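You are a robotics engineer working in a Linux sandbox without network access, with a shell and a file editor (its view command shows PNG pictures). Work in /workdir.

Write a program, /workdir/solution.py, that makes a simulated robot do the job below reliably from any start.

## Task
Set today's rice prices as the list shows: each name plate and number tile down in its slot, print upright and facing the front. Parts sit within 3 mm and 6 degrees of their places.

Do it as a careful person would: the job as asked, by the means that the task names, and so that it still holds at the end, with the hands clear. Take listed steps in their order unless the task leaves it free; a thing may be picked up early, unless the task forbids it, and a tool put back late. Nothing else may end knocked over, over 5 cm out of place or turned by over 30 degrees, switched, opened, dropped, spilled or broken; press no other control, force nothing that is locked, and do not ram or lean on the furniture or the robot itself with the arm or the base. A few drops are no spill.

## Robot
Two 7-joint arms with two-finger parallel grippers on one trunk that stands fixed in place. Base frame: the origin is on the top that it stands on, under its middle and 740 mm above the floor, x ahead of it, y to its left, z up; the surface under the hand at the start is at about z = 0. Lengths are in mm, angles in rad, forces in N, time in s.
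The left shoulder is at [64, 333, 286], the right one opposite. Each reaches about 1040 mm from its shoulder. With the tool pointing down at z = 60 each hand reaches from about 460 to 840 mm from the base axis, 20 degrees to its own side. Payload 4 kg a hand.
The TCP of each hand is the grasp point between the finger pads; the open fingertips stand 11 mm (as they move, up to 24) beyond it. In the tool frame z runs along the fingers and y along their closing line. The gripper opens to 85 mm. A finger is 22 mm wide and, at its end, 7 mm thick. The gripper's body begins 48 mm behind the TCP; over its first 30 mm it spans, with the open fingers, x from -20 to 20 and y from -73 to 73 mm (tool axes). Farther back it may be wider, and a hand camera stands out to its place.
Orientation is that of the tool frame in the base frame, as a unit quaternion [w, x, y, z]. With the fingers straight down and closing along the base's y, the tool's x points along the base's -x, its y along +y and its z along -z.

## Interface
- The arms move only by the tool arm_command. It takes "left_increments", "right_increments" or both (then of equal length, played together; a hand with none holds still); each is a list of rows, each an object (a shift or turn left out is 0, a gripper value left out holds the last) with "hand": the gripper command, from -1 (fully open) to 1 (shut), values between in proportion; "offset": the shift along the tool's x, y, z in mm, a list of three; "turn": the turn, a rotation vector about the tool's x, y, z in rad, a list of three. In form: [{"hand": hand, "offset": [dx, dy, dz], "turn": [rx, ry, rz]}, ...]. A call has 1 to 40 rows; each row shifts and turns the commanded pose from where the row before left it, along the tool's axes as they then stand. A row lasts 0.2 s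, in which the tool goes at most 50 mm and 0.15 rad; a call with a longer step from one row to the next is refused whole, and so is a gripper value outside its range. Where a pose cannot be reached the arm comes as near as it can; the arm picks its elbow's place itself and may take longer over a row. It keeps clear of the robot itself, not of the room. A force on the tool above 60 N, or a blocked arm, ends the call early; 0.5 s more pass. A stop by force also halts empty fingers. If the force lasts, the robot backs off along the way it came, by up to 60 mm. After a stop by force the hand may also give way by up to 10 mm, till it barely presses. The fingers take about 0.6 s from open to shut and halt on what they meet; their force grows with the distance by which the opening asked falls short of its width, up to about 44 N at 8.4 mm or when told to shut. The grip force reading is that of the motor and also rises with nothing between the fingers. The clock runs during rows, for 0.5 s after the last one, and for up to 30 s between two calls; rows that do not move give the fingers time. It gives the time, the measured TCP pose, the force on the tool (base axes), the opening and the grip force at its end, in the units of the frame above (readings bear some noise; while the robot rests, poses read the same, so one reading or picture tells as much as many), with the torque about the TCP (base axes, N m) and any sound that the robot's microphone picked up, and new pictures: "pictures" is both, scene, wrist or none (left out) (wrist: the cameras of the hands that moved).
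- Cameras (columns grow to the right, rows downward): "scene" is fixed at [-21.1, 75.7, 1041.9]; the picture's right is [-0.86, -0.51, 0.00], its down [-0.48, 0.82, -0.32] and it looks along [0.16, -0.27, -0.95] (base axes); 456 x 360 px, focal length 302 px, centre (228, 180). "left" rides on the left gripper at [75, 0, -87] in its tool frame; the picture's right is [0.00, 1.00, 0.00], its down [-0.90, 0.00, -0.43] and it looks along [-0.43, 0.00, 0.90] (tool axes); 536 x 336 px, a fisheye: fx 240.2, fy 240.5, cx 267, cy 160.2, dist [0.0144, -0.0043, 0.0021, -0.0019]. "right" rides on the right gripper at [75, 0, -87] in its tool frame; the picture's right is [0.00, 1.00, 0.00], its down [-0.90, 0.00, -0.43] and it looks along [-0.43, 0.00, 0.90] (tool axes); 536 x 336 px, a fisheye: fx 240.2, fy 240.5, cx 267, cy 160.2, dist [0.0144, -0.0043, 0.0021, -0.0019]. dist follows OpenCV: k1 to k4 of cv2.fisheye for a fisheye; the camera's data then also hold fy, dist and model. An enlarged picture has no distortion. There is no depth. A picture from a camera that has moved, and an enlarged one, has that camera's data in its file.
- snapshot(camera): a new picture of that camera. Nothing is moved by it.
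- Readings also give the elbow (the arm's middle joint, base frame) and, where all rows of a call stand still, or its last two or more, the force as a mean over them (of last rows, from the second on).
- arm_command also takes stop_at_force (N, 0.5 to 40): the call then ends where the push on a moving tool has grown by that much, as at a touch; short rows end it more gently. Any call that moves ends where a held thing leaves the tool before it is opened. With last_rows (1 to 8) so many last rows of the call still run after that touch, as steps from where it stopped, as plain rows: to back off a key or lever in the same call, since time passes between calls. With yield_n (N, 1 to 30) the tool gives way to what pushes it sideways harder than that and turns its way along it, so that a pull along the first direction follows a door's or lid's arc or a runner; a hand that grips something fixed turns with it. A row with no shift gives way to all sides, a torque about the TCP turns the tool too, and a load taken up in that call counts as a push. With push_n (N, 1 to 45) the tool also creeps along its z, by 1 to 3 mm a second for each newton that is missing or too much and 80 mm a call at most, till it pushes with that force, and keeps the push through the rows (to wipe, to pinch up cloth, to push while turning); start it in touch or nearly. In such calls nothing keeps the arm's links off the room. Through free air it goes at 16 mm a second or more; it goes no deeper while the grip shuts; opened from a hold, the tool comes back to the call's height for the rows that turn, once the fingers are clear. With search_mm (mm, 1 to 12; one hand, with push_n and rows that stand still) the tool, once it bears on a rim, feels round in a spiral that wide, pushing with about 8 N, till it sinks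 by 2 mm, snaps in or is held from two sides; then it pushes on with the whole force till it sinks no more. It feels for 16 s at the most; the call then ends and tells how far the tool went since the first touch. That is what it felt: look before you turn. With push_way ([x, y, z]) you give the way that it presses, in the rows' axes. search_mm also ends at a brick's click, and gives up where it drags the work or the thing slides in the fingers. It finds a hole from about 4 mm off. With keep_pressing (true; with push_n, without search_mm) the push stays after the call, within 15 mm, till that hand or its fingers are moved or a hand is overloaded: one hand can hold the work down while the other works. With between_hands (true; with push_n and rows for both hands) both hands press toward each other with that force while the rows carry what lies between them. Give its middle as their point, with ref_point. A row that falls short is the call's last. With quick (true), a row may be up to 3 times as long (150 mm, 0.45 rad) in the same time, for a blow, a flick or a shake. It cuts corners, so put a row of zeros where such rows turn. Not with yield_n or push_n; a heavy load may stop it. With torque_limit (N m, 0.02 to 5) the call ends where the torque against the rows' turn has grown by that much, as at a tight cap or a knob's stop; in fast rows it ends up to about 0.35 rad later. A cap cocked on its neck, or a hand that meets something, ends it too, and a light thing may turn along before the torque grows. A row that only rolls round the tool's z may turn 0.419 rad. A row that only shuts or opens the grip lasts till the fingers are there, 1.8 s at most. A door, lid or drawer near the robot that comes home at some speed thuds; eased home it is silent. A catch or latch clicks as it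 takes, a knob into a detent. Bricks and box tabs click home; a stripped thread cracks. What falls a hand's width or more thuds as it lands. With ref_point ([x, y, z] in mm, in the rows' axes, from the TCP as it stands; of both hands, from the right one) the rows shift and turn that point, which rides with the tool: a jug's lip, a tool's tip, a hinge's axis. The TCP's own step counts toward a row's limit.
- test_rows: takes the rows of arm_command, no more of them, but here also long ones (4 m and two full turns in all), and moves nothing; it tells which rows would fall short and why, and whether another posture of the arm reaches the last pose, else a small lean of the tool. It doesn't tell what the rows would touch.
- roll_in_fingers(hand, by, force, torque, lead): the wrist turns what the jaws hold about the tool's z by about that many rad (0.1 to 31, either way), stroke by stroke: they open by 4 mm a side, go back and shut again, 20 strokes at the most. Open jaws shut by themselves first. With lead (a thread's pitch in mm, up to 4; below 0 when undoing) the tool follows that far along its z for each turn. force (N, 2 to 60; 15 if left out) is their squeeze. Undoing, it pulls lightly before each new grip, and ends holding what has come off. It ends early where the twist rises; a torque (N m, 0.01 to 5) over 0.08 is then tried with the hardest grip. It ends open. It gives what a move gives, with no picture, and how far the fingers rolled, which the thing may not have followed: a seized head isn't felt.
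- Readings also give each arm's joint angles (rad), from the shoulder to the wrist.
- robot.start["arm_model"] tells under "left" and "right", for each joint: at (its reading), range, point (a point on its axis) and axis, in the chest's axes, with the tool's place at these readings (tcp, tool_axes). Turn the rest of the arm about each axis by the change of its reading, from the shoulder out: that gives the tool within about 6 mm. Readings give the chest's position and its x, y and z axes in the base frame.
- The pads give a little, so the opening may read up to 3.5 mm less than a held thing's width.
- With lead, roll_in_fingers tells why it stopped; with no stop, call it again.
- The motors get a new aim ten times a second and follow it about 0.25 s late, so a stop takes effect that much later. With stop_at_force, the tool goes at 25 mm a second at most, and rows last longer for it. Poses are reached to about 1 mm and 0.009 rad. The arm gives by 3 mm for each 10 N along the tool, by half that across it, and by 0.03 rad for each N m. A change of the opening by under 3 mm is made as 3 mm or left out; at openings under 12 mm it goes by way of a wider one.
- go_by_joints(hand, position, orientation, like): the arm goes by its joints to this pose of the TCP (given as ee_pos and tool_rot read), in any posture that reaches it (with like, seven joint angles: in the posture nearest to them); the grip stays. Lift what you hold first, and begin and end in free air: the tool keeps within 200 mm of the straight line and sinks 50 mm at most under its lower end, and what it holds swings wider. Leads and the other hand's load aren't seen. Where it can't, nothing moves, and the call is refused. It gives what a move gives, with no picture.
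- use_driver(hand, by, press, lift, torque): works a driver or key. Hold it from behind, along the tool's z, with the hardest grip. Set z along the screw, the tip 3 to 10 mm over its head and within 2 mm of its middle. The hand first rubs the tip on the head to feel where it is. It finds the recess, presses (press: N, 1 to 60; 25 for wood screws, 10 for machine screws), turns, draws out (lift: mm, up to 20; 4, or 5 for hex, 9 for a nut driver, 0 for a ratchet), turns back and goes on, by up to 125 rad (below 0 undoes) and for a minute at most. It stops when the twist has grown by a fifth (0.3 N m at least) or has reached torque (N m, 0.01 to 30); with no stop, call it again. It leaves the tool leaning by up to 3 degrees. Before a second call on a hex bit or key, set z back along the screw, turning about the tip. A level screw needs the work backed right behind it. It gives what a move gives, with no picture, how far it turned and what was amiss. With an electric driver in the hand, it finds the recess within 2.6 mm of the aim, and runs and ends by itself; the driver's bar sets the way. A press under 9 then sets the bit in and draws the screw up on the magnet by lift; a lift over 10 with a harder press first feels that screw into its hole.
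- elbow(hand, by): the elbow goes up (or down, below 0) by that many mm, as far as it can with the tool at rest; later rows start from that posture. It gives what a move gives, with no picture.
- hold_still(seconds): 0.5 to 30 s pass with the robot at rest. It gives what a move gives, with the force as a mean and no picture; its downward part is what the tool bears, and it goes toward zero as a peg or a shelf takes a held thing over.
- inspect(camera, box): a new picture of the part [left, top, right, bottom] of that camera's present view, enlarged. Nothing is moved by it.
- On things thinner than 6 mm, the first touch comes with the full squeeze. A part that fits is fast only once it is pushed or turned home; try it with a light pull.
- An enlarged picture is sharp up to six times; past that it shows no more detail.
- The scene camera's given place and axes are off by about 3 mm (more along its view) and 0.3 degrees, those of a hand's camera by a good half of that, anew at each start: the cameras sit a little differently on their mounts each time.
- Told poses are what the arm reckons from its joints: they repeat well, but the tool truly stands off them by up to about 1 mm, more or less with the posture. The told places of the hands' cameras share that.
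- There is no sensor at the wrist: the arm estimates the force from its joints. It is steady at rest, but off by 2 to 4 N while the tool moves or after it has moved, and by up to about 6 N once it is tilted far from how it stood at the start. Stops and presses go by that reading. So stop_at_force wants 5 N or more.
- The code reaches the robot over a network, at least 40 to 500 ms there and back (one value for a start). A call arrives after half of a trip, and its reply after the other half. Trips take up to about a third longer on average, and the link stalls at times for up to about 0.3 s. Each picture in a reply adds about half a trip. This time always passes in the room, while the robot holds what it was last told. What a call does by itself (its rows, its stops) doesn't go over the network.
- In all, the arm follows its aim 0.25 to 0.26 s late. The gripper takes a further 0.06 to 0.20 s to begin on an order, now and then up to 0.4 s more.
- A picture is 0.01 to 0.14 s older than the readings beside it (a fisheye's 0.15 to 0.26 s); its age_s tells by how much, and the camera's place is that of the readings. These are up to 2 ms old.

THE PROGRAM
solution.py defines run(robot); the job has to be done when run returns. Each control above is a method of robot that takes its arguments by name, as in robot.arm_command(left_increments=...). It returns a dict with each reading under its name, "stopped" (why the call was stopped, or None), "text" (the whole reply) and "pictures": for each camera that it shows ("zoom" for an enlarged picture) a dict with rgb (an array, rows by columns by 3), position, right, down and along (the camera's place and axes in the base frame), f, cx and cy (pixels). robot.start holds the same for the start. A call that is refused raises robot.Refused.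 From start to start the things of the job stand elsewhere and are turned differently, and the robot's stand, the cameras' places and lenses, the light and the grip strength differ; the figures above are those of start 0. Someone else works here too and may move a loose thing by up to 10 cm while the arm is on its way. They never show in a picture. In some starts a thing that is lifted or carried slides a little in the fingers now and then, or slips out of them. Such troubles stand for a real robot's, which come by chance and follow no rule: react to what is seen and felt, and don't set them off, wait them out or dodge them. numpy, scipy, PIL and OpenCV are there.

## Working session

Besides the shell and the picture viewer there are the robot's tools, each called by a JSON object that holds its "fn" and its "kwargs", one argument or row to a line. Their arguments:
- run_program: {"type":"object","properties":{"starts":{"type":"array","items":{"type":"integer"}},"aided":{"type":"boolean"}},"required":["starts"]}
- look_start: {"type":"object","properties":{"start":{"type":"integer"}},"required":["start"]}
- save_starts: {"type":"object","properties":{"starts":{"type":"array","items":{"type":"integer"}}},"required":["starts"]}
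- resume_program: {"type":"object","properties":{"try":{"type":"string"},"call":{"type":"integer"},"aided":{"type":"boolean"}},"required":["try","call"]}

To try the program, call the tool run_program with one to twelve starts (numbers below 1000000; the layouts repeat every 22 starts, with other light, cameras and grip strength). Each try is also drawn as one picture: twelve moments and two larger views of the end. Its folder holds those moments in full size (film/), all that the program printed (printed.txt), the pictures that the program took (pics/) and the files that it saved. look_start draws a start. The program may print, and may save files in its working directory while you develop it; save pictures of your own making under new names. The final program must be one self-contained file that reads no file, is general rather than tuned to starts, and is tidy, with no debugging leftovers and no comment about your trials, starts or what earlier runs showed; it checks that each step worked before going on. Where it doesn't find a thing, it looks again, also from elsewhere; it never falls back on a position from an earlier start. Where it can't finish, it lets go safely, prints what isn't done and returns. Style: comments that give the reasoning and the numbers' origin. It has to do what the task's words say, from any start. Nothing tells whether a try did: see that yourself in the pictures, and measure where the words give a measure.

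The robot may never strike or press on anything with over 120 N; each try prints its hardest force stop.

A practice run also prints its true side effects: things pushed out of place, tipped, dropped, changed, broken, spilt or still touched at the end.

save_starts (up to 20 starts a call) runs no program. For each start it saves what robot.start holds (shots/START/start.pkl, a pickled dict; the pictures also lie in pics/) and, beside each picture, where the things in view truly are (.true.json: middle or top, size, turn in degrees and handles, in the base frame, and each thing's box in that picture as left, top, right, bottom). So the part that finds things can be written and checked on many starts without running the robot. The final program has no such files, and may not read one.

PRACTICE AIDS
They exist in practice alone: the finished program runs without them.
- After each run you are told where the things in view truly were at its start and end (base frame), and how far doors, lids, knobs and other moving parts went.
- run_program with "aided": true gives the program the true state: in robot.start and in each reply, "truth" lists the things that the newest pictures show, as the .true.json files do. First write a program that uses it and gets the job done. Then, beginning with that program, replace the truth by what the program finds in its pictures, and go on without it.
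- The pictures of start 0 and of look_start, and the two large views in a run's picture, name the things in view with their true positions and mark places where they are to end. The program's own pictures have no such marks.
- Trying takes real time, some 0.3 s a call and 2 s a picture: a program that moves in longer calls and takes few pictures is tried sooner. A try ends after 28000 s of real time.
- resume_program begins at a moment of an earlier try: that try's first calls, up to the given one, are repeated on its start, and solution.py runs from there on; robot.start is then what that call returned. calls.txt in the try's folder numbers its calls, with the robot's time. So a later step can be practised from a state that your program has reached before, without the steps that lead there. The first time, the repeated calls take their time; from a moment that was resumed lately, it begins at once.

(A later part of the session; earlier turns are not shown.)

```bash
cd /workdir && cat src/k_job.py src/run.py
```

```text
# ---------------------------------------------------------------------------- the job
class Job(Surveyor):
    """The steps that bring a piece nearer to its slot, each with its check, and their order."""

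    rounds = 0    # how often the list has been gone through

    def measure(self, hand, socket):
        """Renew the socket's place from close by, which also cancels the arm's own error of about 1 mm.
        Edges that fit have a support of 0.5 or more, but for deep shade; in doubt, wide views have to
        agree. Returns the picture."""
        owner, joints = socket[0], self.joints(hand)
        picture = self.zoom(hand, apply(self.seat(socket), grid((-90, 90), (-75, 75), (-18, 28))))
        frame, support = self.thing(owner).settle([picture], self.frames[owner], 6, self.boxes(but=owner))
        if support < 0.5 or not close_to(frame, self.frames[owner], 5, 0.03):
            self.find_again(owner, hand)
            if support < FAINT or not close_to(frame, self.frames[owner], 5, 0.03):
                raise Trouble(f"the {NAMES[owner]} was not where it had been")
            self.go(hand, joints)
        self.frames[owner] = frame
        return picture

    def shows_top(self, picture, piece):
        """Whether the piece's colour shows where its top should be, or that place is hidden."""
        tone = top_tone(picture, piece.kind, self.where(piece))
        return tone is None or tone_gap(shades(piece.tone), tone).min() < 0.25

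    def is_there(self, hand, piece):
        if piece.socket:
            return self.shows_top(self.measure(hand, piece.socket), piece)
        picture = self.zoom(hand, shell(grown([piece_box(piece.frame, piece.kind)], 15), 200))
        return self.fit(piece, self.clues(piece, [picture]), piece.frame, (1, 1, 1, 0.02, 0.02, 0.02))[1] > FOUND / 3

    def pinch(self, hand, piece, grip):
        """Bring the open fingers round the piece, by feel and lined up anew 40 before it, and shut them."""
        frame, begin, opening = self.where(piece), self.tool(hand), self.opening(hand)
        tool = frame @ grip
        try:
            for back in (40, 0):
                if self.feel(hand, backed(tool, back)) > 3:
                    raise Trouble("the fingers met something on their way to it")
                if back:
                    self.reach(hand, backed(tool, back), within=1.0)
            self.rows(hand, [{"hand": 1}, {}])
            if not self.holds(hand, piece.kind, grip):
                raise Trouble("the fingers missed it")
        except Trouble:
            piece.doubt(frame, grip)
            self.set_opening(hand, opening)
            self.glide(hand, backed(self.tool(hand), 40), begin)
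            raise
        # The pads centre the piece; in their plane the grip is as the tool has come to stand.
        missed = apply(inverse(tool), self.tool(hand)[:3, 3]) * (1, 0, 1)
        piece.hand, piece.grip, piece.socket = hand, grip @ pose(missed), None

    def lift(self, hand, tool):
        """Rise to this pose, even if the piece slips out on the way."""
        try:
            self.reach(hand, tool)
        except Trouble:
            self.glide(hand, tool)
            raise

    def take(self, piece, choice):
        hand, grip = choice.hand, choice.grip
        self.set_opening(hand, pinched(piece.kind, grip) + choice.play)
        self.go(hand, choice.posture)
        if not self.is_there(hand, piece):
            piece.doubt(self.where(piece), grip)
            raise Trouble("it was not where it had been")
        self.pinch(hand, piece, grip)
        self.lift(hand, raised(self.tool(hand), LIFT))

    def drag(self, piece, choice, shift):
        """Press on the piece and draw it along. 8 N is twice the force reading's drift."""
        hand, frame = choice.hand, self.where(piece)
        self.set_opening(hand, 0)
        self.go(hand, choice.posture)
        piece.rest(frame, lost=True)
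        try:
            if self.feel(hand, backed(frame @ choice.grip, -2)) > 8:
                raise Trouble("the fingers met something on their way to it")
            piece.frame = pose(shift) @ frame
            self.glide(hand, self.tool(hand), pose(shift) @ self.tool(hand), speed=30, push_n=8, push_way=self.down(hand))
        finally:
            self.glide(hand, backed(self.tool(hand), 30), waiting(self.tool(hand)))

    def insert(self, hand, seated):
        """Lower the piece by feel; tells whether it is in. On the rim or its lead-in the tool stops
        10 or more above its aim, while a piece that has slid in the fingers makes up to about 5.
        A mere brush with the lead-in stops it too, so it feels twice before it searches."""
        def is_in():
            return self.tool(hand)[2, 3] < seated[2, 3] + 6.5

        self.reach(hand, raised(seated, LIFT), raised(seated, SOCKET + 16), within=0.8)
        for _ in range(2):
            self.feel(hand, raised(seated, -3))
            if is_in():
                return True
        self.rows(hand, [{}] * 3, push_n=10, push_way=self.down(hand), search_mm=4)
        return is_in()

    def let_go(self, piece, socket=None):
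        hand, frame, wide = piece.hand, self.where(piece), gape(piece.kind, piece.grip)
        piece.rest(frame, socket, lost=socket is None)
        self.rows(hand, [{"hand": 1 - 2 * wide / WIDE}, {}])
        self.reach(hand, backed(self.tool(hand), 40), waiting(self.tool(hand)))

    def put(self, piece, choice):
        hand, socket = choice.hand, choice.socket
        self.go(hand, choice.posture)
        self.measure(hand, socket)
        seated = self.seat(socket) @ piece.grip
        try:
            if not self.insert(hand, seated):
                piece.shaky = True
                raise Trouble("it did not go into the socket")
        except Trouble:
            self.lift(hand, raised(seated, LIFT))
            raise
        self.let_go(piece, socket)
        if not self.shows_top(self.zoom(hand, shell([piece_box(self.seat(socket), piece.kind)], 100)), piece):
            piece.rest(self.seat(socket), lost=True)
            raise Trouble("it does not stand in the socket")

    def gauge(self, piece, hands):
        """Measure the grip with these hands' cameras; tells whether the piece was made out. It can only
        have slid and turned in the pads' plane; whatever else the pictures show is the arms' own error."""
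        frame = self.where(piece)
        box = piece_box(frame, piece.kind)
        pictures = [self.zoom(hand, shell(grown([box], 18), 200)) for hand in hands]
        clues = [held_clue(picture, box, piece.density) for picture in pictures]
        closing = np.rint(np.abs(piece.grip[:3, 1]))
        free = np.r_[1 - closing, closing]
        seen, sure = max((self.fit(piece, clues, guess, np.repeat((1.5, 0.01), 3) * (1 + 2 * free))
                          for guess in slid(clues, piece.kind, frame, free)), key=lambda result: result[1])
        if sure < FAINT:
            return False
        change = inverse(frame) @ seen
        piece.grip = inverse(nudged(np.eye(4), np.r_[change[:3, 3], turn_of(change)] * free)) @ piece.grip
        if len(piece.likely_flips()) > 1:
            piece.learn(sum(against_flips(picture, piece.kind, seen, ()) for picture in pictures))
        return True

    def meet(self, piece, planner, tools, back):
        """Bring the other hand to wait before the first of these poses at the piece that it gets to."""
        giver = piece.hand
        for tool in tools:
            offer, wait = planner.meeting(tool, back)
            if offer is not None:
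                self.go(giver, offer)
                self.travel(other_hand(giver), wait)
                return tool
        raise NoWay("the hands find no place to meet")

    def show(self, piece, planner):
        """Show the piece to the other hand's camera, since a hand's own sees it edge on. Chance has a
        say in the view, so that a second one differs from the first."""
        other = other_hand(piece.hand)
        hiding = placed(piece.grip, hand_boxes(self.opening(piece.hand)))
        face = grid(*[np.linspace(-half, half, 7) for half in SIZE[piece.kind] / 2 * (1, 0, 1)])
        options = []
        for side, roll, lean in itertools.product((-1, 1), np.arange(4) * np.pi / 2, (-0.45, 0.45)):
            camera = backed(pose(turn=(side * np.pi / 2, 0, 0)) @ pose(turn=(0, 0, roll)) @ pose(turn=(lean, 0, 0)), 220)
            rays = face - camera[:3, 3]
            hidden = np.mean(np.min([crossing(box, camera[:3, 3], rays) for box in hiding], axis=0) < 1)
            options.append((hidden + 0.1 * side + 0.3 * self.chance.random(), camera @ AIM @ inverse(self.eye[other])))
        self.set_opening(other, WIDE)
        piece.shaky = False    # if the look fails, the next touch has to tell
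        self.meet(piece, planner, [tool for _, tool in sorted(options, key=lambda option: option[0])], 0)
        if not self.gauge(piece, [other]):
            raise Trouble("it cannot be made out in the fingers")
        if len(piece.likely_flips()) > 1:    # take the likeliest way round; the last look at the board will tell
            piece.against[1:] += 6

    def hand_over(self, piece, planner):
        giver, taker, held = piece.hand, other_hand(piece.hand), piece.grip
        self.set_opening(taker, THICK + 14)
        grip = self.meet(piece, planner, first(12, planner.receiving(giver, held)), 100)
        self.gauge(piece, HANDS)
        if hands_gap(piece.kind, piece.grip, grip) < 2:
            raise Trouble("it has slid in the fingers")
        self.pinch(taker, piece, grip)
        try:
            self.rows(giver, [{"hand": 1 - 2 * gape(piece.kind, held) / WIDE}, {}])
        finally:
            self.lift(giver, backed(self.tool(giver), 100))

    def lay_down(self, piece):
        """Lower the piece onto the table, far from all known things and where the overview shows bare wood."""
        hand, scene = piece.hand, self.overview[0]
        spots = grid(np.arange(200, 440, 30), np.arange(*self.bounds()[:, 1], 30), [0])
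        around = spots[:, None] + grid((-60, 0, 60), (-60, 0, 60), [0])
        costs = 10 * scene.read(scene.project(around), layers(scene)["foreign"]).mean(1)
        costs += 10 * ramp(outside(spots, self.boxes(but=piece)), 120, 0) + np.abs(spots[:, 1] - self.where(piece)[1, 3]) / 200
        choices = [(cost, pose(spot + 220 * UP, (0, 0, roll)) @ pose(turn=(0, np.pi, 0)))
                   for cost, spot in zip(costs, spots) for roll in np.arange(4) * np.pi / 2]
        joints = self.best_posture(hand, choices, self.planning_room(hand))[1]
        if joints is None:
            raise NoWay("there is no room to lay it down")
        self.go(hand, joints)
        self.feel(hand, raised(self.tool(hand), -220))
        self.let_go(piece)

    def put_down(self, piece):
        """Let go safely: in any free socket, or else on the table."""
        with contextlib.suppress(Trouble):
            planner = Planner(self, piece, piece.home)
            choice = planner.setting(piece.hand, piece.grip, planner.free_sockets())
            if choice and len(piece.likely_flips()) == 1:
                self.put(piece, choice)
        for _ in range(3):
            with contextlib.suppress(Trouble):
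                if piece.hand:
                    self.lay_down(piece)

    def advance(self, piece, goal):
        """Do the next step for this piece, whatever state it is in."""
        if piece.lost:
            return self.search(piece)
        planner = Planner(self, piece, goal)
        if not piece.hand:
            choice = planner.taking()
            if choice:
                return self.take(piece, choice)
            # One that lies on top of something would fall if dragged; it waits for its neighbours to go first.
            if piece.socket or (self.rounds == 0 and piece.frame[2, 3] > 20):
                raise Hopeless("no grip gets at it")
            return self.drag(piece, *planner.dragging())
        if piece.shaky or len(piece.likely_flips()) > 1:
            return self.show(piece, planner)
        choice = planner.outlet(piece.hand, piece.grip)
        return self.put(piece, choice) if choice else self.hand_over(piece, planner)

    def place(self, piece, goal):
        """A piece takes two steps, or about six after a slip; 30 leave room for several mishaps. After
        the same trouble for the third time the piece has to wait for the next round."""
        troubles = []
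        for _ in range(30):
            if piece.socket == goal:
                return
            try:
                self.advance(piece, goal)
            except MISHAPS as trouble:
                print(f"{piece}: {trouble}")
                troubles.append(str(trouble)[:30])
                if isinstance(trouble, Hopeless) or troubles.count(troubles[-1]) == 3:
                    break
        if piece.hand:
            self.put_down(piece)

    def stands_right(self, picture, piece):
        """Whether the picture shows the piece in its slot, and its print no other way than it should be.
        What was known of the print before counts for 12 rows at most, half of a clear view's."""
        seat, others = self.seat(piece.socket), self.boxes(but=piece)
        frame = piece_model(piece.kind).align([picture], seat, (5, 0, 14, 0, 0.12, 0), others)
        frame, sure = self.fit(piece, self.clues(piece, [picture]), frame, (2, 0.5, 2, 0.01, 0.03, 0.01))
        against = against_flips(picture, piece.kind, frame, others) + np.minimum(piece.against - piece.against[0], 12)
        return sure > FOUND and is_seated(frame, seat) and against[0] + 8 < against[1:].min()

    def check(self):
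        """Look at the board from its front, from up to four places. A piece that none of them shows
        upright in its slot counts as lost, and so gets a closer look in the next round."""
        doubtful = [piece for piece in self.wanted if piece.socket and piece.socket[0] == "board"]
        board = self.thing("board")
        outline = shell(placed(self.frames["board"], board.boxes), 100)
        for hand in HANDS:
            self.set_opening(hand, WIDE)
        for hand in first(4, self.views(outline.mean(0), 290, self.front_ways("board", (50, 60, 40, 68)))):
            picture = self.zoom(hand, outline)
            frame, support = board.settle([picture], self.frames["board"], 6)
            if support > 0.42:
                self.frames["board"] = frame
                doubtful = [piece for piece in doubtful if not self.stands_right(picture, piece)]
            if not doubtful:
                return
        for piece in doubtful:
            print(f"{piece}: it is not seen to stand right")
            piece.rest(self.where(piece), lost=True)

    def undone(self):
        """The slots that do not have their pieces yet. Stray pieces come first, as they may be in the way.
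        Then, from the low step up, no set piece is taller than the next, so the hand has most room."""
        steps = [(piece, ("board", slot)) for slot, piece in enumerate(self.wanted) if piece.socket != ("board", slot)]
        return sorted(steps, key=lambda step: step[0].socket is not None)

    def work(self):
        try:
            self.survey()
        except MISHAPS as trouble:
            print(f"{trouble}; looking again")
            self.survey()
        for self.rounds in range(4):
            for piece, goal in self.undone():
                self.place(piece, goal)
            with contextlib.suppress(*MISHAPS):
                self.check()
                if not self.undone():
                    return

    def finish(self):
        """Let go of whatever is still held, and take the hands clear."""
        for piece in self.pieces:
            if piece.hand:
                self.put_down(piece)
        for hand in sorted(HANDS, key=lambda hand: hand in self.parked):
            with contextlib.suppress(Trouble):
                self.park(hand)

    def report(self):
        if not self.wanted:
            print("Not done: no piece has been set.")
        for piece, (_, slot) in self.undone():
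            print(f"Not done: slot {slot % 3 + 1} of step {slot // 3 + 1} is not seen to hold the {piece}.")
        if self.wanted and not self.undone():
            print("All prices are set.")


def run(robot):
    job = Job(robot)
    try:
        job.work()
    except MISHAPS as trouble:
        print(trouble)
    job.finish()
    job.report()
```

```bash
cd /workdir && cat src/h_world.py src/i_plan.py
```

```text
# ---------------------------------------------------------------------------- what stands where
AIM = pose(turn=(-np.radians(12), 0, 0))    # the fingers fill a picture's lower part, so a target belongs above its middle


class Piece:
    """A plate or tile. It is in a socket, or in a hand, or else at frame: exactly, or if lost, roughly."""

    def __init__(self, kind, socket):
        self.kind, self.home, self.socket = kind, socket, socket
        self.hand = self.grip = self.frame = None
        self.lost = self.shaky = False               # shaky: the grip has to be measured
        self.against = np.array([0.0, 99, 99, 99])   # the evidence against each of the FLIPS
        self.tone = self.density = None
        self.failed = []                             # tool poses in which it could not be taken

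    def __str__(self):
        return f"{self.kind} from seat {self.home[1] + 1}"

    def rest(self, frame, socket=None, lost=False):
        self.frame, self.socket, self.lost = frame, socket, lost
        self.hand, self.grip, self.shaky = None, None, False

    def doubt(self, frame, grip):
        """It could not be taken in this pose with this grip, so it has to be looked at again."""
        self.failed.append(frame @ grip)
        if self.hand:
            self.shaky = True
        else:
            self.rest(frame, lost=True)

    def likely_flips(self):
        """Those that no more than five rows of print speak against, beyond the best."""
        return [flip for flip, against in zip(FLIPS, self.against) if against <= self.against.min() + 5]

    def learn(self, against):
        """Add evidence on the print, and turn the piece's frame to the best of the FLIPS."""
        best = (self.against + against).argmin()
        self.against = (self.against + against)[np.arange(4) ^ best]    # the half turns combine like bits
        if self.hand:
            self.grip = FLIPS[best] @ self.grip
        else:
            self.frame = self.frame @ FLIPS[best]


class World(Body):
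    """The places of all things, and how the arms get about among them."""

    def __init__(self, robot):
        super().__init__(robot)
        self.frames, self.chance = {}, np.random.default_rng(0)
        self.pieces = [Piece(kind, socket) for socket, (kind, _) in SOCKETS.items() if socket[0] != "board"]
        self.parked, self.blocked = set(), {hand: [] for hand in HANDS}

    def call(self, control, **arguments):
        """Every reply is checked for a piece that has left the fingers, which then close in on nothing."""
        reply = super().call(control, **arguments)
        for piece in self.pieces:
            if piece.hand and "left the tool" in (reply["stopped"] or ""):
                super().call("hold_still", seconds=1.0)
                piece.shaky = True
            if piece.hand and not self.holds(piece.hand, piece.kind, piece.grip):
                piece.rest(self.where(piece), lost=True)
                raise Trouble("it slipped out of the fingers")
            if piece.hand and "left the tool" in (reply["stopped"] or ""):
                raise Trouble("it slid in the fingers")
        return reply

    def holds(self, hand, kind, grip):
        return -4 < self.opening(hand) - pinched(kind, grip) < 4    # the pads give by up to 3.5

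    def seat(self, socket):
        return self.frames[socket[0]] @ SOCKETS[socket][1]

    def where(self, piece):
        if piece.hand:
            return self.tool(piece.hand) @ inverse(piece.grip)
        return self.seat(piece.socket) if piece.socket else piece.frame

    def thing(self, owner):
        filled = [piece.socket[1] for piece in self.pieces if piece.socket and piece.socket[0] == owner]
        if owner in BASES:
            return holder_thing(owner, filled)
        return board_thing(filled) if owner == "board" else list_thing()

    def others(self, but):
        """The pieces whose places are known, but for this one or those that this owner has."""
        return [piece for piece in self.pieces if piece is not but and not piece.lost
                and (not piece.socket or piece.socket[0] in self.frames.keys() - {but})]

    def boxes(self, but=None):
        bodies = [box for owner, frame in self.frames.items() if owner != but for box in placed(frame, BODIES[owner])]
        return bodies + [piece_box(self.where(piece), piece.kind) for piece in self.others(but)]

    def held(self, hand):
        return next((piece for piece in self.pieces if piece.hand == hand), None)

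    def load(self, hand):
        """Balls in the tool frame that cover the fingers and what they hold."""
        balls, piece = finger_balls(self.opening(hand)), self.held(hand)
        if not piece:
            return balls
        half = SIZE[piece.kind] / 2 - 10
        middles = grid(np.linspace(-half[0], half[0], int(half[0] / 10) + 1), [0], (-half[2], half[2]))
        return np.r_[balls, np.c_[apply(inverse(piece.grip), middles), np.full(len(middles), 14)]]

    def bounds(self):
        """The corners of the space to work in. Walls may stand beyond the table, so the arms stay
        near where they began and near the things, and go no farther ahead than the list."""
        ys = [self.arms[hand].shoulder[1] + side * 170 for hand in HANDS for side in (1, -1)]
        ys += [self.robot.start[f"{hand}_ee_pos"][1] + side * 120 for hand in HANDS for side in (1, -1)]
        ys += [self.frames[kind][1, 3] + side * 340 for kind in BASES if kind in self.frames for side in (1, -1)]
        ys += [piece.frame[1, 3] + side * 110 for piece in self.pieces if piece.frame is not None for side in (1, -1)]
        return np.array([(-300, min(ys)), (self.frames["list"][0, 3] + 100 if "list" in self.frames else 700, max(ys))])

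    def room(self, hand, other_joints=None, close=False):
        """The room that this arm has, with the other arm where it is or in the given posture. close
        leaves out the other hand, which the caller checks by its exact shape."""
        other = other_hand(hand)
        balls = self.arm_balls(other, self.joints(other) if other_joints is None else other_joints,
                               WRIST_BALLS if close else np.r_[HAND_BALLS, self.load(other)])
        boxes = self.boxes(but=self.held(hand) or self.held(other))
        if "list" not in self.frames:    # the list, 345 high, may then be anywhere ahead
            boxes.append(block(pose((700, 0, 0)), (960, 3000, 345)))
        return Room(self.arms[hand], boxes, np.r_[balls, MAST_BALLS], self.bounds(), self.blocked[hand])

    def travel(self, hand, joints):
        """Go to a posture by a free way. An arm that meets something notes the place and goes back."""
        self.parked.discard(hand)
        for before, node in itertools.pairwise(self.room(hand).way(self.joints(hand), joints, self.load(hand))):
            stopped = self.swing(hand, node)
            if stopped:
                self.blocked[hand].append(self.joints(hand))
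                self.swing(hand, before)
                raise Trouble(f"the {hand} arm was {stopped}")
        self.call("hold_still", seconds=0.5)    # a picture may be 0.26 s older than its readings

    def best_posture(self, hand, choices, room):
        """Of the choices (cost, tool pose), the posture that is free, easy and near, as (cost, posture)."""
        arm, best = self.arms[hand], (np.inf, None)
        for cost, tool in sorted(choices, key=lambda choice: choice[0]):
            joints = arm.postures(tool) if cost < best[0] else []
            if len(joints):
                free = room.clearance(joints, self.load(hand))
                costs = cost + arm.strain(joints) + 0.3 * np.abs(joints - self.joints(hand)).max(1)
                costs += np.where(free > 25, 30 / np.maximum(free, 25), np.inf)
                if costs.min() < best[0]:
                    best = (costs.min(), joints[costs.argmin()])
        return best

    def park_posture(self, hand):
        """High up and out to the arm's own side, where the other arm never has to go."""
        if hand in self.parked:
            return self.joints(hand)
        at = self.arms[hand].shoulder + (250, 280 if hand == "left" else -280, 130)
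        at[1] = np.clip(at[1], *(self.bounds()[:, 1] + (130, -130)))
        choices = [(back / 40, pose(at - (back, 0, 0), (0, 0, roll)) @ pose(turn=(0, np.pi, 0)))
                   for back in (0, 80) for roll in np.arange(8) * np.pi / 4]
        room = Room(self.arms[hand], self.boxes(but=self.held(hand)), MAST_BALLS, self.bounds(), self.blocked[hand])
        joints = self.best_posture(hand, choices, room)[1]
        return self.joints(hand) if joints is None else joints

    def park(self, hand):
        if hand not in self.parked:
            self.travel(hand, self.park_posture(hand))
            self.parked.add(hand)

    def go(self, hand, joints):
        """Travel with the other arm parked. If this arm is in that one's way, it makes room first."""
        try:
            self.park(other_hand(hand))
        except NoWay:
            self.park(hand)
            self.park(other_hand(hand))
        self.travel(hand, joints)

    def planning_room(self, hand):
        return self.room(hand, self.park_posture(other_hand(hand)))

    def camera_poses(self, hand, target, way, distance, rolls):
        """Tool poses from which the camera looks at the target along way; rolls are the bearings of the
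        picture's right, in degrees."""
        rights = [direction(roll, 0) for roll in rolls]
        rights = [unit(right - (right @ way) * way) for right in rights if abs(right @ way) < 0.9]
        return [pose_of_axes(target - distance * way, right, np.cross(way, right), way) @ AIM @ inverse(self.eye[hand])
                for right in rights]

    def views(self, target, distance, ways, hands=HANDS, rolls=range(0, 360, 45), apart=20):
        """Bring a camera to look at the target, again and again, and yield its hand each time. ways are
        (cost, direction); each view is so many degrees apart from those before it."""
        while True:
            options = []
            for hand in hands:
                choices = [(cost, tool) for cost, way in ways
                           for tool in self.camera_poses(hand, target, way, distance, rolls)]
                cost, joints = self.best_posture(hand, choices, self.planning_room(hand))
                options.append((cost + (hand in self.parked), hand, joints))
            _, hand, joints = min(options, key=lambda option: option[0])
            if joints is None:
                return
            used = unit(target - (self.arms[hand].tool_at(joints) @ self.eye[hand])[:3, 3])
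            ways = [(cost, way) for cost, way in ways if way @ used < np.cos(np.radians(apart))]
            try:
                self.go(hand, joints)
            except NoWay:
                continue
            yield hand


# ---------------------------------------------------------------------------- planning
LIFT = 80.0    # a piece lifted by this has its foot 24 above its neighbours' tops


def waiting(tool):
    """The tool drawn back along its fingers and LIFT higher. The camera's axis crosses the tool's
    70 ahead of the TCP, so from here it sees the place well."""
    far = backed(tool, LIFT / max(-tool[2, 2], 0.6))
    return raised(far, tool[2, 3] + LIFT - far[2, 3])


class Choice:
    """A way to do a step: with this hand and grip, from this waiting posture, at this socket if any,
    and with so much play between fingers and piece."""

    def __init__(self, cost=np.inf, hand=None, grip=None, posture=None, socket=None, play=ROOMY):
        self.cost, self.hand, self.grip, self.posture, self.socket, self.play = cost, hand, grip, posture, socket, play

    def __bool__(self):
        return self.hand is not None


class Planner:
    """The ways to bring one piece to one socket, with all else standing as it does now."""

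    def __init__(self, world, piece, goal):
        self.world, self.piece, self.kind, self.goal = world, piece, piece.kind, goal
        self.boxes = world.boxes(but=piece)
        self.rooms = {hand: world.planning_room(hand) for hand in HANDS}
        self.known = {}

    def access(self, hand, frame, grip, play=ROOMY):
        """The waiting postures from which the hand can work on the piece in this pose, and their costs."""
        key, shut = (hand, (frame @ grip).tobytes()), pinched(self.kind, grip)
            self.known[key] = self.find_access(hand, frame @ grip, shut, shut + play)

    def find_access(self, hand, tool, shut, wide, rises=(0, 25, 60)):
        arm, room, nothing = self.world.arms[hand], self.rooms[hand], (np.zeros((0, 7)), np.zeros(0))
        # The hand comes from above, since unknown things may stand beside it.
        if tool[2, 2] > -0.4 or apply(tool, hand_shell(shut))[:, 2].min() < 0:
            return nothing
        down = arm.postures(tool)
        if not len(down):
            return nothing
        costs, free, good = arm.strain(down), room.clearance(down), np.ones(len(down), bool)
        for target in (raised(tool, LIFT), waiting(tool)):
            joints, there = arm.follow(down, target)
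            good &= there & (arm.margin(joints) > 0.03) & (np.abs(joints - down).max(1) < 0.9)
            costs, free = np.maximum(costs, arm.strain(joints)), np.minimum(free, room.clearance(joints))
        good &= free > 4
        if not good.any():
            return nothing
        spare = hand_gap(tool, wide, self.boxes, (0, 12, 35, 70))
        if spare < 0.3 or min(hand_gap(raised(tool, up), shut, self.boxes, [0]) for up in rises) < 0:
            return nothing
        return joints[good], costs[good] + 12 / free[good] + 3 * ramp(spare, 5, 0) + 4 * (1 + tool[2, 2])

    def at_socket(self, hand, socket, grip):
        return self.access(hand, self.world.seat(socket), grip)

    def is_free(self, socket):
        """Nothing is in the socket or lies across it."""
        way_in = shell([piece_box(raised(self.world.seat(socket), SOCKET + 2), self.kind)], THICK - 0.5)
        return outside(way_in, self.boxes).min() > 0

    def setting_grips(self):
        """The grips with which the piece can stand upright under the hand."""
        return [(cost, grip) for cost, grip in grips(self.kind) if grip[2, 2] < -0.4 and grip[2, 3] > 0]

    def direct(self, frame, socket):
        """The cheapest way to take the piece from this pose and set it into the socket."""
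        best = Choice()
        for (cost, grip), hand in itertools.product(self.setting_grips(), HANDS):
            cost += 0.6 * (hand in self.world.parked) + self.failures(frame @ grip)
            if cost + 0.8 > best.cost:    # no posture costs less than 0.4
                continue
            takes, take_costs = self.access(hand, frame, grip)
            puts, put_costs = self.at_socket(hand, socket, grip) if len(takes) else (takes, None)
            if len(puts):
                costs = cost + take_costs + (put_costs + 0.7 * np.abs(takes[:, None] - puts).max(2)).min(1)
                if costs.min() < best.cost:
                    best = Choice(costs.min(), hand, grip, takes[costs.argmin()])
        return best

    def failures(self, tool):
        return sum(4 for failed in self.piece.failed if close_to(failed, tool, 12, 0.3))

    def free_sockets(self):
        """The piece's home first, then the others of its kind from near to far."""
        sockets = [socket for socket, (kind, _) in SOCKETS.items() if kind == self.kind and self.is_free(socket)]
        return sorted(sockets, key=lambda socket: (socket != self.piece.home) *
                      gap(self.world.seat(socket), self.world.seat(self.goal))[0])

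    def relays(self):
        """The free sockets from which a fresh grip can take the piece to the goal, with that step's cost."""
        steps = {socket: self.direct(self.world.seat(socket), self.goal) for socket in self.free_sockets()
                 if socket != self.goal}
        return {socket: steps[socket].cost for socket in sorted(steps, key=lambda s: steps[s].cost) if steps[socket]}

    def outlet(self, hand, grip):
        return self.setting(hand, grip, [self.goal]) or self.setting(hand, grip, self.relays)

    def setting(self, hand, grip, sockets):
        """The way into the first of the sockets that this hand gets to with this grip."""
        for socket in sockets if grip[2, 3] > 0 else ():
            postures, costs = self.at_socket(hand, socket, grip)
            if len(costs) and self.is_free(socket):
                costs = costs + 0.7 * np.abs(postures - self.world.joints(hand)).max(1)
                return Choice(costs.min(), hand, grip, postures[costs.argmin()], socket)
        return Choice()

    def receiving(self, giver, grip):
        """The grips with which the other hand can take the piece from this one, and then set it down."""
        hand = other_hand(giver)
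        for sockets in ([self.goal], self.relays):
            for _, other in self.setting_grips():
                if pinched(self.kind, other) == THICK and self.setting(hand, other, sockets) \
                        and hands_gap(self.kind, grip, other) > 4:
                    yield other

    def taking(self):
        """How to pick the piece up: for the goal, for a relay by another socket, or else in any way from
        which it gets there. The last ways cost 8 more, as they take several steps."""
        frame, best = self.world.where(self.piece), Choice()
        if len(self.piece.likely_flips()) == 1:
            best = self.direct(frame, self.goal)
            for socket, rest in self.relays.items() if best.cost > 8 else ():
                relayed = self.direct(frame, socket)
                relayed.cost += rest + 2
                best = min(best, relayed, key=lambda option: option.cost)
        if best.cost > 12:
            best = self.indirect(frame, grips(self.kind), ROOMY, best)
        if best.cost > 18:
            best = self.indirect(frame, makeshift_grips(self.kind, frame, self.world.chance), TIGHT, best)
        return best

    def indirect(self, frame, offered, play, best):
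        """The cheapest of the offered grips, if it beats best, from which the piece gets to a socket or into
        the other hand, whichever way round its print turns out to be."""
        options = []
        for (cost, grip), hand in itertools.product(offered, HANDS):
            postures, costs = self.access(hand, frame, grip, play)
            if len(costs):
                cost += 8 + costs.min() + self.failures(frame @ grip)
                options.append(Choice(cost, hand, grip, postures[costs.argmin()], play=play))
        for option in sorted(options, key=lambda option: option.cost)[:25]:
            held = [flip @ option.grip for flip in self.piece.likely_flips()]
            if option.cost < best.cost and all(self.outlet(option.hand, grip) or any(
                    True for _ in self.receiving(option.hand, grip)) for grip in held):
                return option
        return best

    def shifts(self, frame):
        """Level shifts, the best first, along which the piece at most rubs on things and which gain it room.
        With 50 all round any grip fits."""
        posts = [block(pose((*arm.column[0, :2], 0)), (170, 170, 300)) for arm in self.world.arms.values()]
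        posts.append(block(pose(), (170, 170, 300)))    # the hand needs more room at the arms' and the mast's feet
        box = piece_box(frame, self.kind)
        core, outline = shell(grown([box], -2.5), 7), shell([box], 15)
        rubbing = min(outside(core, self.boxes).min() - 0.5, 0)
        low, high = self.world.bounds()

        def room(shift):
            return np.minimum(outside(outline + shift, self.boxes + posts), 50).mean()

        gains = []
        for bearing in range(0, 360, 10):
            for length in range(5, 181, 5):
                shift = length * direction(bearing, 0)
                x, y = (frame[:3, 3] + shift)[:2]
                if outside(core + shift, self.boxes).min() < rubbing or not (60 < x < high[0] and low[1] + 90 < y < high[1] - 90):
                    break
                if length % 30 == 0:
                    gains.append((room(shift) - room(0) - length / 25, shift))
        return [shift for gain, shift in sorted(gains, key=lambda option: -option[0]) if gain > 2]

    def dragging(self):
        """How the shut fingertips can press on top of the piece and drag it: a choice and a shift."""
        frame, chance = self.world.where(self.piece), self.world.chance
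        points, normals, _ = skin(self.kind, 7)
        normals = unit(normals) @ frame[:3, :3].T
        tops = np.flatnonzero(normals[:, 2] > 0.65)
        options = []
        for top in chance.choice(tops, 600) if len(tops) else ():
            if len(options) >= 60:
                break
            lean, point = chance.normal(size=3) * (0.45, 0.45, 0), points[top] * np.where(SIZE[self.kind] > THICK, 0.6, 1)
            tool = pose(apply(frame, point), lean) @ pose(turn=(0, 0, chance.uniform(0, 2 * np.pi))) @ pose(turn=(0, np.pi, 0))
            corner = np.abs(normals[top] @ tool[:3, :2]) @ (11, 7)    # the tips' lowest corner is what touches
            tool = pose(corner * normals[top]) @ backed(tool, fingertip(0))
            for hand in HANDS:
                postures, costs = self.find_access(hand, tool, 0, 0, rises=[0])
                if len(costs):
                    cost = costs.min() + np.linalg.norm(point) / 8
                    options.append(Choice(cost, hand, inverse(frame) @ tool, postures[costs.argmin()]))
        options.sort(key=lambda option: option.cost)
        for shift, option in itertools.product(self.shifts(frame)[:80], options[:15]):
            arm, joints = self.world.arms[option.hand], option.posture[None]
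            track = [pose(part * shift) @ frame @ option.grip for part in np.linspace(0, 1, 10)]
            for tool in track + [waiting(track[-1])]:
                joints, there = arm.follow(joints, tool)
                if not (there[0] and arm.margin(joints)[0] > 0.03 and self.rooms[option.hand].clearance(joints)[0] > 4
                        and hand_gap(tool, 0, self.boxes, (0, 30)) > 1):
                    break
            else:
                return option, shift
        raise Hopeless("no grip gets at it, and it cannot be dragged out")

    def meeting(self, tool, back):
        """Postures in which the hand that holds the piece offers it, and the other hand waits so far back
        from this pose in the piece's frame. Each arm comes from its own side."""
        world, giver = self.world, self.piece.hand
        taker, tools = other_hand(giver), {giver: self.piece.grip, other_hand(giver): tool}
        wrists = unit(np.array([backed(tools[hand], 200)[:3, 3] for hand in HANDS]))
        leftward = unit(wrists[0] - wrists[1])
        inward = unit(np.cross(leftward, np.cross(leftward, wrists.sum(0) + 1e-3)))
        own = pose_of_axes((0, 0, 0), inward, leftward, np.cross(inward, leftward))
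        # The lower and the nearer the middle, the better; a piece that slips then has less far to fall.
        places = grid((330, 260, 400), (0, -110, 110), (250, 330, 420), (60, 90, 25, -10), (0, -30, 30))
        prices = np.abs(places - places[0]) @ (1 / 200, 1 / 300, 1 / 200, 1 / 100, 1 / 100)
        best = (np.inf, None, None)
        for price, (*at, dip, bearing) in sorted(zip(prices, places.tolist())):
            if price + 3 > best[0]:    # two postures hardly cost less than 3
                break
            frame = pose(at, (0, 0, np.radians(bearing))) @ pose(turn=(0, np.radians(dip), 0)) @ inverse(own)
            if not len(world.arms[taker].postures(frame @ tool)):
                continue
            cost, offer = world.best_posture(giver, [(price, frame @ tools[giver])], self.rooms[giver])
            if cost > best[0] or offer is None:
                continue
            arm, near = world.arms[taker], world.arms[taker].postures(frame @ tool)
            far, there = arm.follow(near, backed(frame @ tool, back))
            free = np.minimum(world.room(taker, offer, close=True).clearance(near, world.load(taker)),
                              world.room(taker, offer).clearance(far, world.load(taker)) + 10)
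            good = there & (arm.margin(far) > 0.05) & (np.abs(far - near).max(1) < 0.9) & (free > 20)
            costs = np.where(good, cost + np.maximum(arm.strain(near), arm.strain(far)) + 30 / np.maximum(free, 20), np.inf)
            if costs.min() < best[0]:
                best = (costs.min(), offer, far[costs.argmin()])
        return best[1:]
```

```bash
cd /workdir && cat src/e_loose.py src/f_body.py src/g_grips.py
```

```text
# ---------------------------------------------------------------------------- telling and finding pieces
def shades(tone):
    """The tones that a paint takes on in full light, with and without gloss, and down to deep shade,
    where much of the light comes off the wood and is warm."""
    light, red, yellow = tone
    green = light - (red - yellow) / 3
    linear = (np.maximum(np.exp([green + red, green, green - yellow]) - 12, 1) / 255) ** 2.2    # sRGB's gamma
    lit = grid(np.r_[np.geomspace(0.06, 1.6, 24), np.geomspace(0.4, 1.3, 12)], (0, 0, 0.006, 0.015, 0.04))
    warm = grid(np.geomspace(0.06, 0.5, 12), np.linspace(0.1, 0.5, 5))
    colours = np.r_[lit[:, :1] * (linear + lit[:, 1:]), warm[:, :1] * linear * np.exp(warm[:, 1:] * (1, 0, -1.3))]
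    return tones(255 * np.minimum(colours, 1) ** (1 / 2.2))


def tone_gap(one, other):
    """Brightness depends much on the light, so it counts little."""
    return np.linalg.norm((one - other) * (0.2, 1, 1), axis=-1)


def top_tone(picture, kind, frame):
    """The tone of a piece's top, which is blank and lit like the list; None if it is hidden."""
    half = SIZE[kind][0] / 2 - 3
    points = apply(frame, grid(np.linspace(-half, half, 16), (-1.5, 0, 1.5), [HEIGHT / 2]))
    points = points[picture.sees(points)]
    return np.median(picture.tone_at(points), axis=0) if len(points) > 10 else None


TONE_LOW, TONE_STEP, TONE_BINS = np.array([2.2, -1.7, -1.5]), np.array([0.15, 0.05, 0.05]), (26, 70, 72)


def tone_bins(tone):
    return tuple(np.moveaxis(np.clip((tone - TONE_LOW) / TONE_STEP, 0, np.array(TONE_BINS) - 1).astype(int), -1, 0))


def tone_density(samples, blur):
    """How often each tone occurs: a histogram, blurred by so many bins."""
    counts = np.bincount(np.ravel_multi_index(tone_bins(samples), TONE_BINS), minlength=np.prod(TONE_BINS))
    return gaussian_filter(counts.reshape(TONE_BINS).astype(np.float32) / max(len(samples), 1), blur)


def skin(kind, spacing):
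    """Points on a piece's surface; their normals, as long as the area that each stands for; and
    which of them may bear print, whichever way up the piece is."""
    size = SIZE[kind]
    ticks = [((np.arange(count) + 0.5) / count - 0.5) * side for count, side in zip(np.ceil(size / spacing), size)]
    points, normals = [], []
    for axis, sign in itertools.product(range(3), (-1, 1)):
        face = grid(*[[sign * size[i] / 2] if i == axis else ticks[i] for i in range(3)])
        points.append(face)
        normals.append(np.tile(np.eye(3)[axis] * sign * size.prod() / size[axis] / len(face), (len(face), 1)))
    points = np.concatenate(points)
    inked = (np.abs(points[:, 0]) < PRINT_WIDTH[kind] / 2) & (np.abs(points[:, 2]) < HEIGHT / 2 - 4)
    return points, np.concatenate(normals), inked


class Clue:
    """For each pixel of a picture the odds, from -1 to 1, that it shows a wanted piece rather than
    what should be there. usual holds the tone densities of the table and of each group of boxes.
    The robot's pixels count for nothing, unless the piece is aloft and so may be in front of them."""

    def __init__(self, picture, groups, usual, wanted, aloft=False):
        self.picture = picture
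        self.depth, labels = picture.render(groups)
        bins = tone_bins(picture.tones())
        # The small terms make a tone that fits neither count against the piece.
        odds = np.log((wanted[bins] + 3e-6) / (np.array(usual)[(np.maximum(labels, 0),) + bins] + 1e-5))
        least = 0.7 * ramp(wanted[bins], 1e-5, 1e-4) - 1    # and one that fits both counts little
        self.odds = (np.clip(odds / 1.5, least, 1) * ((labels >= 0) | aloft)).astype(np.float32)

    def at(self, points, odds=None):
        """The odds at these points, and which of them nothing known hides (with 4 mm of doubt)."""
        pixels = self.picture.project(points)
        seen = np.linalg.norm(points - self.picture.eye, axis=-1) < self.picture.read(pixels, self.depth) + 4
        return self.picture.read(pixels, self.odds if odds is None else odds) * seen, seen


def held_clue(picture, box, paint):
    """In a hand a piece is lit otherwise and may have anything behind it. So the tones are learnt from
    this picture: those near its paint where it should be, and all that lie 10 or more outside that."""
    tone = picture.tones()
    own = (picture.render([[box]])[1] == 1) & (paint[tone_bins(tone)] > 1e-5)
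    rest = picture.render([grown([box], 10)])[1] != 1
    blur = (0.8, 0.7, 0.7)
    return Clue(picture, [], [tone_density(tone[rest], blur)], paint / 4 + tone_density(tone[own], blur), aloft=True)


def agreement(clues, places):
    """How strongly the clues agree that the piece is at each place."""
    total, views = np.zeros(len(places)), np.zeros(len(places))
    for clue in clues:
        blur = 4 * clue.picture.focal[0] / np.linalg.norm(places.mean(0) - clue.picture.eye)    # 4 mm, in px
        odds, seen = clue.at(places, cv2.GaussianBlur(np.maximum(clue.odds, -0.3), (0, 0), blur))
        total, views = total + odds, views + seen
    return total / np.sqrt(np.maximum(views, 2))


def peaks(places, scores, count):
    """The best few places, about a piece's size apart."""
    found = []
    while len(found) < count and scores.max() > 0.1:
        found.append(places[scores.argmax()])
        scores = scores * (np.linalg.norm(places - found[-1], axis=1) > 45)
    return found


def cover(clues, kind, middles, turns, spacing):
    """For pieces in these poses: the odds summed over their visible area, and that area. A wrong colour
    counts little where print may be, and not at all on a face seen so aslant that it mirrors."""
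    points, normals, inked = skin(kind, spacing)
    places, facing = points @ turns.transpose(0, 2, 1) + middles[:, None], normals @ turns.transpose(0, 2, 1)
    total = visible = 0
    for clue in clues:
        odds, seen = clue.at(places)
        toward = clue.picture.eye - places
        area = np.maximum((unit(toward) * facing).sum(-1), 0) * seen
        matt = ramp(area / np.linalg.norm(normals, axis=1), 0.25, 0.45)
        squares = (toward ** 2).sum(-1)
        area *= squares.mean() / squares    # what is nearer fills more of the picture
        total = total + (area * np.where(odds > 0, odds, odds * matt * np.where(inked, 0.35, 1))).sum(1)
        visible = visible + (area * np.maximum(matt, odds)).sum(1)
    return total, visible


def lying(clues, kind, near):
    """Four poses near a place in which a piece covers the clues' odds best. Of 8000 random poses,
    most of them flat or on edge, the best are kept and shaken, by ever less."""
    chance, children = np.random.default_rng(0), 60
    middles = near + chance.normal(size=(8000, 3)) * SIZE[kind].sum() / 9
    middles[:, 2] = np.abs(middles[:, 2])
    resting = chance.random((6000, 3)) * (np.pi, 0, 0) + np.tile([(0, 0, 0), (0, 1, 0), (0, 0, 1)], (2000, 1)) * np.pi / 2
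    turns = Rotation.from_quat(np.r_[Rotation.from_euler("ZYX", resting).as_quat(), chance.normal(size=(2000, 4))])
    best = np.argsort(-cover(clues, kind, middles, turns.as_matrix(), 12)[0])[:16]
    for step in np.geomspace(8, 0.7, 16):
        parents = np.repeat(best, children)
        shake = chance.normal(size=(len(parents), 2, 3)) * chance.random((len(parents), 2, 1)) * step
        shake[::children] = 0
        middles, turns = middles[parents] + shake[:, 0], Rotation.from_rotvec(shake[:, 1] / 20) * turns[parents]
        scores = cover(clues, kind, middles, turns.as_matrix(), 9 if step > 2 else 5)[0].reshape(-1, children)
        best = (np.arange(len(scores)) * children + scores.argmax(1))[np.argsort(-scores.max(1))]
        best = best[:max(4, len(best) - 1)]
    return [pose(middles[i], turns[i].as_rotvec()) for i in best]


def slid(clues, kind, frame, free):
    """Six poses near frame in which a piece covers the clues' odds best, of those that differ from it
    in the free directions only, by up to 18 mm and 0.36 rad."""
    steps = grid(*[np.arange(-9, 10, 1 + (i > 2) / 2) if is_free else [0] for i, is_free in enumerate(free)])
    changes = steps * np.repeat((2, 0.04), 3)
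    turns = frame[:3, :3] @ Rotation.from_rotvec(changes[:, 3:]).as_matrix()
    scores = cover(clues, kind, apply(frame, changes[:, :3]), turns, 4)[0] - 3 * np.linalg.norm(steps, axis=1)
    found = []
    for _ in range(6):
        found.append(nudged(frame, changes[scores.argmax()]))
        scores[np.abs(steps - steps[scores.argmax()]).max(1) < 1.6] = -np.inf
    return found


def against_flips(picture, kind, frame, others):
    """For each of the FLIPS, how many 1 mm rows of the face in view speak against it. The print
    reaches from 8 below the front's middle to 20 above it, and all else is blank."""
    toward = unit(apply(inverse(frame), picture.eye))[1]
    against = np.zeros(4)
    if abs(toward) < 0.25:
        return against
    half = SIZE[kind][0] / 2 - 4
    for z in np.r_[-19:-12, -5:6, 13:20]:
        points = apply(frame, grid(np.arange(-half, half + 1), [np.sign(toward) * THICK / 2], [z]))
        if picture.sees(points, others).all():
            # Print is lighter or darker than both ends of its row; a shadow's edge is not.
            light = gaussian_filter1d(picture.tone_at(points)[:, 0], 0.7)
            inked = max(light.max() - light[[0, -1]].max(), light[[0, -1]].min() - light.min()) > 0.25
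            for number, flip in enumerate(FLIPS):
                against[number] += inked != (toward * flip[1, 1] < 0 and z * flip[2, 2] > -8)
    return against


# ---------------------------------------------------------------------------- the robot's controls
def other_hand(hand):
    return HANDS[1 - HANDS.index(hand)]


class Body:
    """The robot's moves and cameras, and its newest readings."""

    def __init__(self, robot):
        self.robot, self.reading = robot, dict(robot.start)
        self.arms = {hand: Arm(hand, robot.start) for hand in HANDS}
        self.mount, self.cast = dict.fromkeys(CAMERAS, np.eye(4)), dict.fromkeys(CAMERAS, 0.0)
        self.lens = {hand: Picture(robot.start["pictures"][hand]) for hand in HANDS}
        self.eye = {hand: inverse(self.tool(hand)) @ self.lens[hand].told for hand in HANDS}

    def call(self, control, **arguments):
        try:
            reply = getattr(self.robot, control)(**arguments)
        except self.robot.Refused as refusal:
            raise NoWay(str(refusal)) from refusal
        self.reading.update(reply)
        return reply

    def tool(self, hand):
        turn = Rotation.from_quat(np.roll(self.reading[f"{hand}_tool_rot"], -1))
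        return pose(self.reading[f"{hand}_ee_pos"], turn.as_rotvec())

    def down(self, hand):
        """The way down, in the tool's axes."""
        return (-self.tool(hand)[2, :3]).tolist()

    def joints(self, hand):
        return np.array(self.reading[f"{hand}_joint angles"], float)

    def opening(self, hand):
        return min(self.reading[f"{hand}_gripper_width"], WIDE)

    def arm_balls(self, hand, joints, tool_balls):
        middles, radii = self.arms[hand].balls(joints[None], tool_balls)
        return np.r_[np.c_[middles[0], radii], self.arms[hand].column]

    def rows(self, hand, rows, **options):
        return self.call("arm_command", **{f"{hand}_increments": rows}, **options)["stopped"]

    def glide(self, hand, *targets, speed=100.0, rest=0, **options):
        """Go straight from pose to pose, then stand for rest rows. Returns why it stopped, or None."""
        rows, now = [], self.tool(hand)
        for target in targets:
            shift, turn = target[:3, 3] - now[:3, 3], turn_of(inverse(now) @ target)
            count = int(max(np.linalg.norm(shift) / (0.2 * speed), np.linalg.norm(turn) / 0.1)) + 1
            for k in range(count):
                axes = (now @ pose(turn=turn * k / count))[:3, :3]
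                rows.append({"offset": (shift @ axes / count).tolist(), "turn": (turn / count).tolist()})
            now = target
        rows += [{}] * rest
        for first in range(0, len(rows), 40):
            stopped = self.rows(hand, rows[first:first + 40], **options)
            if stopped:
                return stopped
        return None

    def reach(self, hand, *targets, within=4.0):
        """Glide through free air, and make good what the arm misses the last pose by."""
        for _ in range(3):
            stopped = self.glide(hand, *targets, rest=1)
            if stopped:
                raise Trouble(f"the {hand} hand was {stopped}")
            targets = targets[-1:]
            distance, angle = gap(self.tool(hand), targets[0])
            if distance + 50 * angle < within:    # a piece's foot is about 50 from the TCP
                return
        if distance + 50 * angle > within + 1.5:
            raise Trouble(f"the {hand} hand stays {distance:.1f} mm and {angle:.3f} rad off its aim")

    def feel(self, hand, target):
        """Go slowly to the target or till a touch; returns how far short the tool is. 10 N is twice
        the force reading's drift and half of what it takes to slide a piece in the fingers."""
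        self.glide(hand, target, speed=20, stop_at_force=10)
        return gap(self.tool(hand), target)[0]

    def set_opening(self, hand, width):
        if abs(self.opening(hand) - width) > 3:
            self.rows(hand, [{"hand": 1 - 2 * width / WIDE}, {}])

    def swing(self, hand, joints):
        """One move by the joints; returns why it stopped, or None. The control wants the tool near the
        straight line (200 aside, 50 below), so a move that bulges by half of that is made in halves.
        So is one that it refuses, down to steps of 0.1 rad."""
        arm, begin = self.arms[hand], self.joints(hand)
        track = arm.chain(np.linspace(begin, joints, 13))[1][:, :3, 3]
        bulge = np.linalg.norm(track - np.linspace(track[0], track[-1], 13), axis=1).max()
        if bulge < 100 and track[:, 2].min() > track[[0, -1], 2].min() - 25:
            target = arm.tool_at(joints)
            quaternion = np.roll(Rotation.from_matrix(target[:3, :3]).as_quat(), 1)
            try:
                return self.call("go_by_joints", hand=hand, position=target[:3, 3].tolist(),
                                 orientation=quaternion.tolist(), like=joints.tolist())["stopped"]
            except NoWay as refusal:
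                if np.abs(joints - begin).max() < 0.1:
                    return f"refused: {refusal}"
        return self.swing(hand, (begin + joints) / 2) or self.swing(hand, joints)

    def picture(self, camera, data):
        """The picture with the robot's shape, less the camera's own housing. The balls fit loosely
        in places, so they are taken 8 larger."""
        boxes = [box for hand in HANDS for box in placed(self.tool(hand), hand_boxes(self.opening(hand)))
                 if outside(np.array(data["position"]), [box]) > 10]
        balls = np.concatenate([MAST_BALLS] + [self.arm_balls(hand, self.joints(hand), WRIST_BALLS) for hand in HANDS])
        return Picture(data, self.mount[camera], self.cast[camera], boxes, balls + (0, 0, 0, 8))

    def snapshot(self, camera):
        return self.picture(camera, self.call("snapshot", camera=camera)["pictures"][camera])

    def zoom(self, hand, points):
        """An enlarged picture of these points. It is a flat projection, which stretches badly
        beyond about 45 degrees (190 px) from the lens's axis, so the box stays within that."""
        lens = self.lens[hand]
        low, high = np.maximum(lens.centre - 190, 0), np.minimum(lens.centre + 190, lens.size)
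        pixels = np.clip(lens.project(points, self.tool(hand) @ self.eye[hand] @ self.mount[hand]), low, high)
        middle = (pixels.min(0) + pixels.max(0)) / 2
        half = np.maximum(pixels.max(0) - middle + 4, 45)    # 45 makes it six times as large
        box = np.r_[np.maximum(middle - half, 0), np.minimum(middle + half, lens.size)].astype(int).tolist()
        return self.picture(hand, self.call("inspect", camera=hand, box=box)["pictures"]["zoom"])


# ---------------------------------------------------------------------------- grips
# A grip is the tool's pose in the piece's frame.
PAD = 37.0    # the pads' length; they are 22 wide
# How much wider than the piece the fingers come and go: as much as the next row allows, or where room
# is short, twice the 2 mm by which a place may be off on each side.
ROOMY, TIGHT = 14.0, 8.0


def pinched(kind, grip):
    """The piece's size between the fingers."""
    return SIZE[kind][np.abs(grip[:3, 1]).argmax()]


def gape(kind, grip):
    return pinched(kind, grip) + ROOMY


@functools.cache
def hand_shell(opening):
    """Points on the hand, close enough together that no piece fits between them."""
    return shell(hand_boxes(opening), THICK - 0.5)


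def hand_gap(tool, opening, boxes, backs):
    """The least distance of the hand from the boxes, with the hand drawn back by each of backs."""
    points = apply(tool, np.concatenate([hand_shell(opening) - back * UP for back in backs]))
    near = [box for box in boxes if outside(points[::40], [box]).min() < 40]    # a rough sieve, for speed
    return outside(points, near).min()


@functools.cache
def grips(kind):
    """All ways to pinch a piece, as (cost, grip), the firmest first."""
    size, axes, found = SIZE[kind], np.eye(3), []

    def add(cost, point, closing, way, beyond):
        """The fingers point along way and end so far beyond the point."""
        grip = pose_of_axes(point + (beyond - fingertip(size @ closing)) * way, np.cross(closing, way), closing, way)
        if hand_gap(grip, gape(kind, grip), [piece_box(np.eye(4), kind)], [0]) > 3:
            found.extend((cost, flip @ grip) for flip in FLIPS)

    # By the faces, from the top or from an end. With the pads' middle 14 under the top, the fingertips
    # stay 11 above the socket. A shallow grip serves where there is no room for that.
    for edge, along in ((2, 0), (0, 2)):
        spare = size[along] / 2 - 14
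        for offset, depth, tilt in itertools.product((0, -spare, spare), (14, -2), np.radians(np.arange(-60, 61, 10))):
            way = np.sin(tilt) * axes[along] - np.cos(tilt) * axes[edge]
            cost = 0.3 * (edge == 0) + abs(offset) / 20 + 2.5 * (depth < 0) + tilt ** 2
            if depth > 0 or abs(tilt) < 0.6:
                add(cost, (size[edge] / 2 - depth) * axes[edge] + offset * axes[along], axes[1], way, PAD / 2)
    # By the edges, from a face or, leaning more, from an end. On a piece that lies flat the fingertips'
    # lower corner stops 1 above the table.
    for across, along in [(2, 0)] + ([(0, 2)] if size[0] < WIDE else []):
        spare = size[along] / 2 - 14
        for offset, tilt in itertools.product((0, -spare, spare), np.radians(np.arange(-90, 91, 15))):
            way = np.sin(tilt) * axes[along] + np.cos(tilt) * axes[1]
            add(3 + abs(offset) / 40, offset * axes[along], axes[across], way, 12)
            if abs(tilt) < 0.8:
                beyond = (THICK / 2 - 1 - 11 * abs(np.sin(tilt))) / np.cos(tilt)
                add(3.5 + abs(offset) / 40 + 3 * abs(tilt), offset * axes[along], axes[across], way, beyond)
    return sorted(found, key=lambda option: option[0])


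def makeshift_grips(kind, frame, chance):
    """Random grips from above, as (cost, grip), for a piece in a tight place. The pads' tips lie somewhere
    on the sides to be pinched; 70 square mm of a pad, a strip 3 mm deep, is the least that may hold."""
    half, found = SIZE[kind] / 2, []
    pad = grid(np.arange(-10, 11, 2), [0], 0.5 - np.arange(1, PAD + 1))    # from the tip's middle; 2 square mm each
    for closing in np.eye(3)[half < WIDE / 2]:
        down = -frame[2, :3] + chance.normal(size=(400, 3)) * chance.random((400, 1)) * 0.6
        for way, tip in zip(unit(down * (1 - closing)), chance.uniform(-half, half, (400, 3)) * (1 - closing)):
            side = closing * chance.choice((-1, 1))
            grip = pose_of_axes(tip, np.cross(side, way), side, way)
            touching = [point for point in apply(grip, pad) if np.all(np.abs(point) < half)]
            if 2 * len(touching) > 70:
                cost = 3 + 300 / len(touching) + np.linalg.norm(np.mean(touching, axis=0)) / 30
                found.append((cost, backed(grip, fingertip(2 * half @ closing))))
    return [(cost, grip) for cost, grip in found
            if hand_gap(grip, pinched(kind, grip) + TIGHT, [piece_box(np.eye(4), kind)], [0]) > 2]


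def hands_gap(kind, one, other):
    """How near two hands come while each, open, comes to or leaves the piece that the other holds."""
    return min(hand_gap(moving, gape(kind, moving), placed(holding, hand_boxes(pinched(kind, holding))), (0, 20, 50))
               for moving, holding in ((one, other), (other, one)))
```

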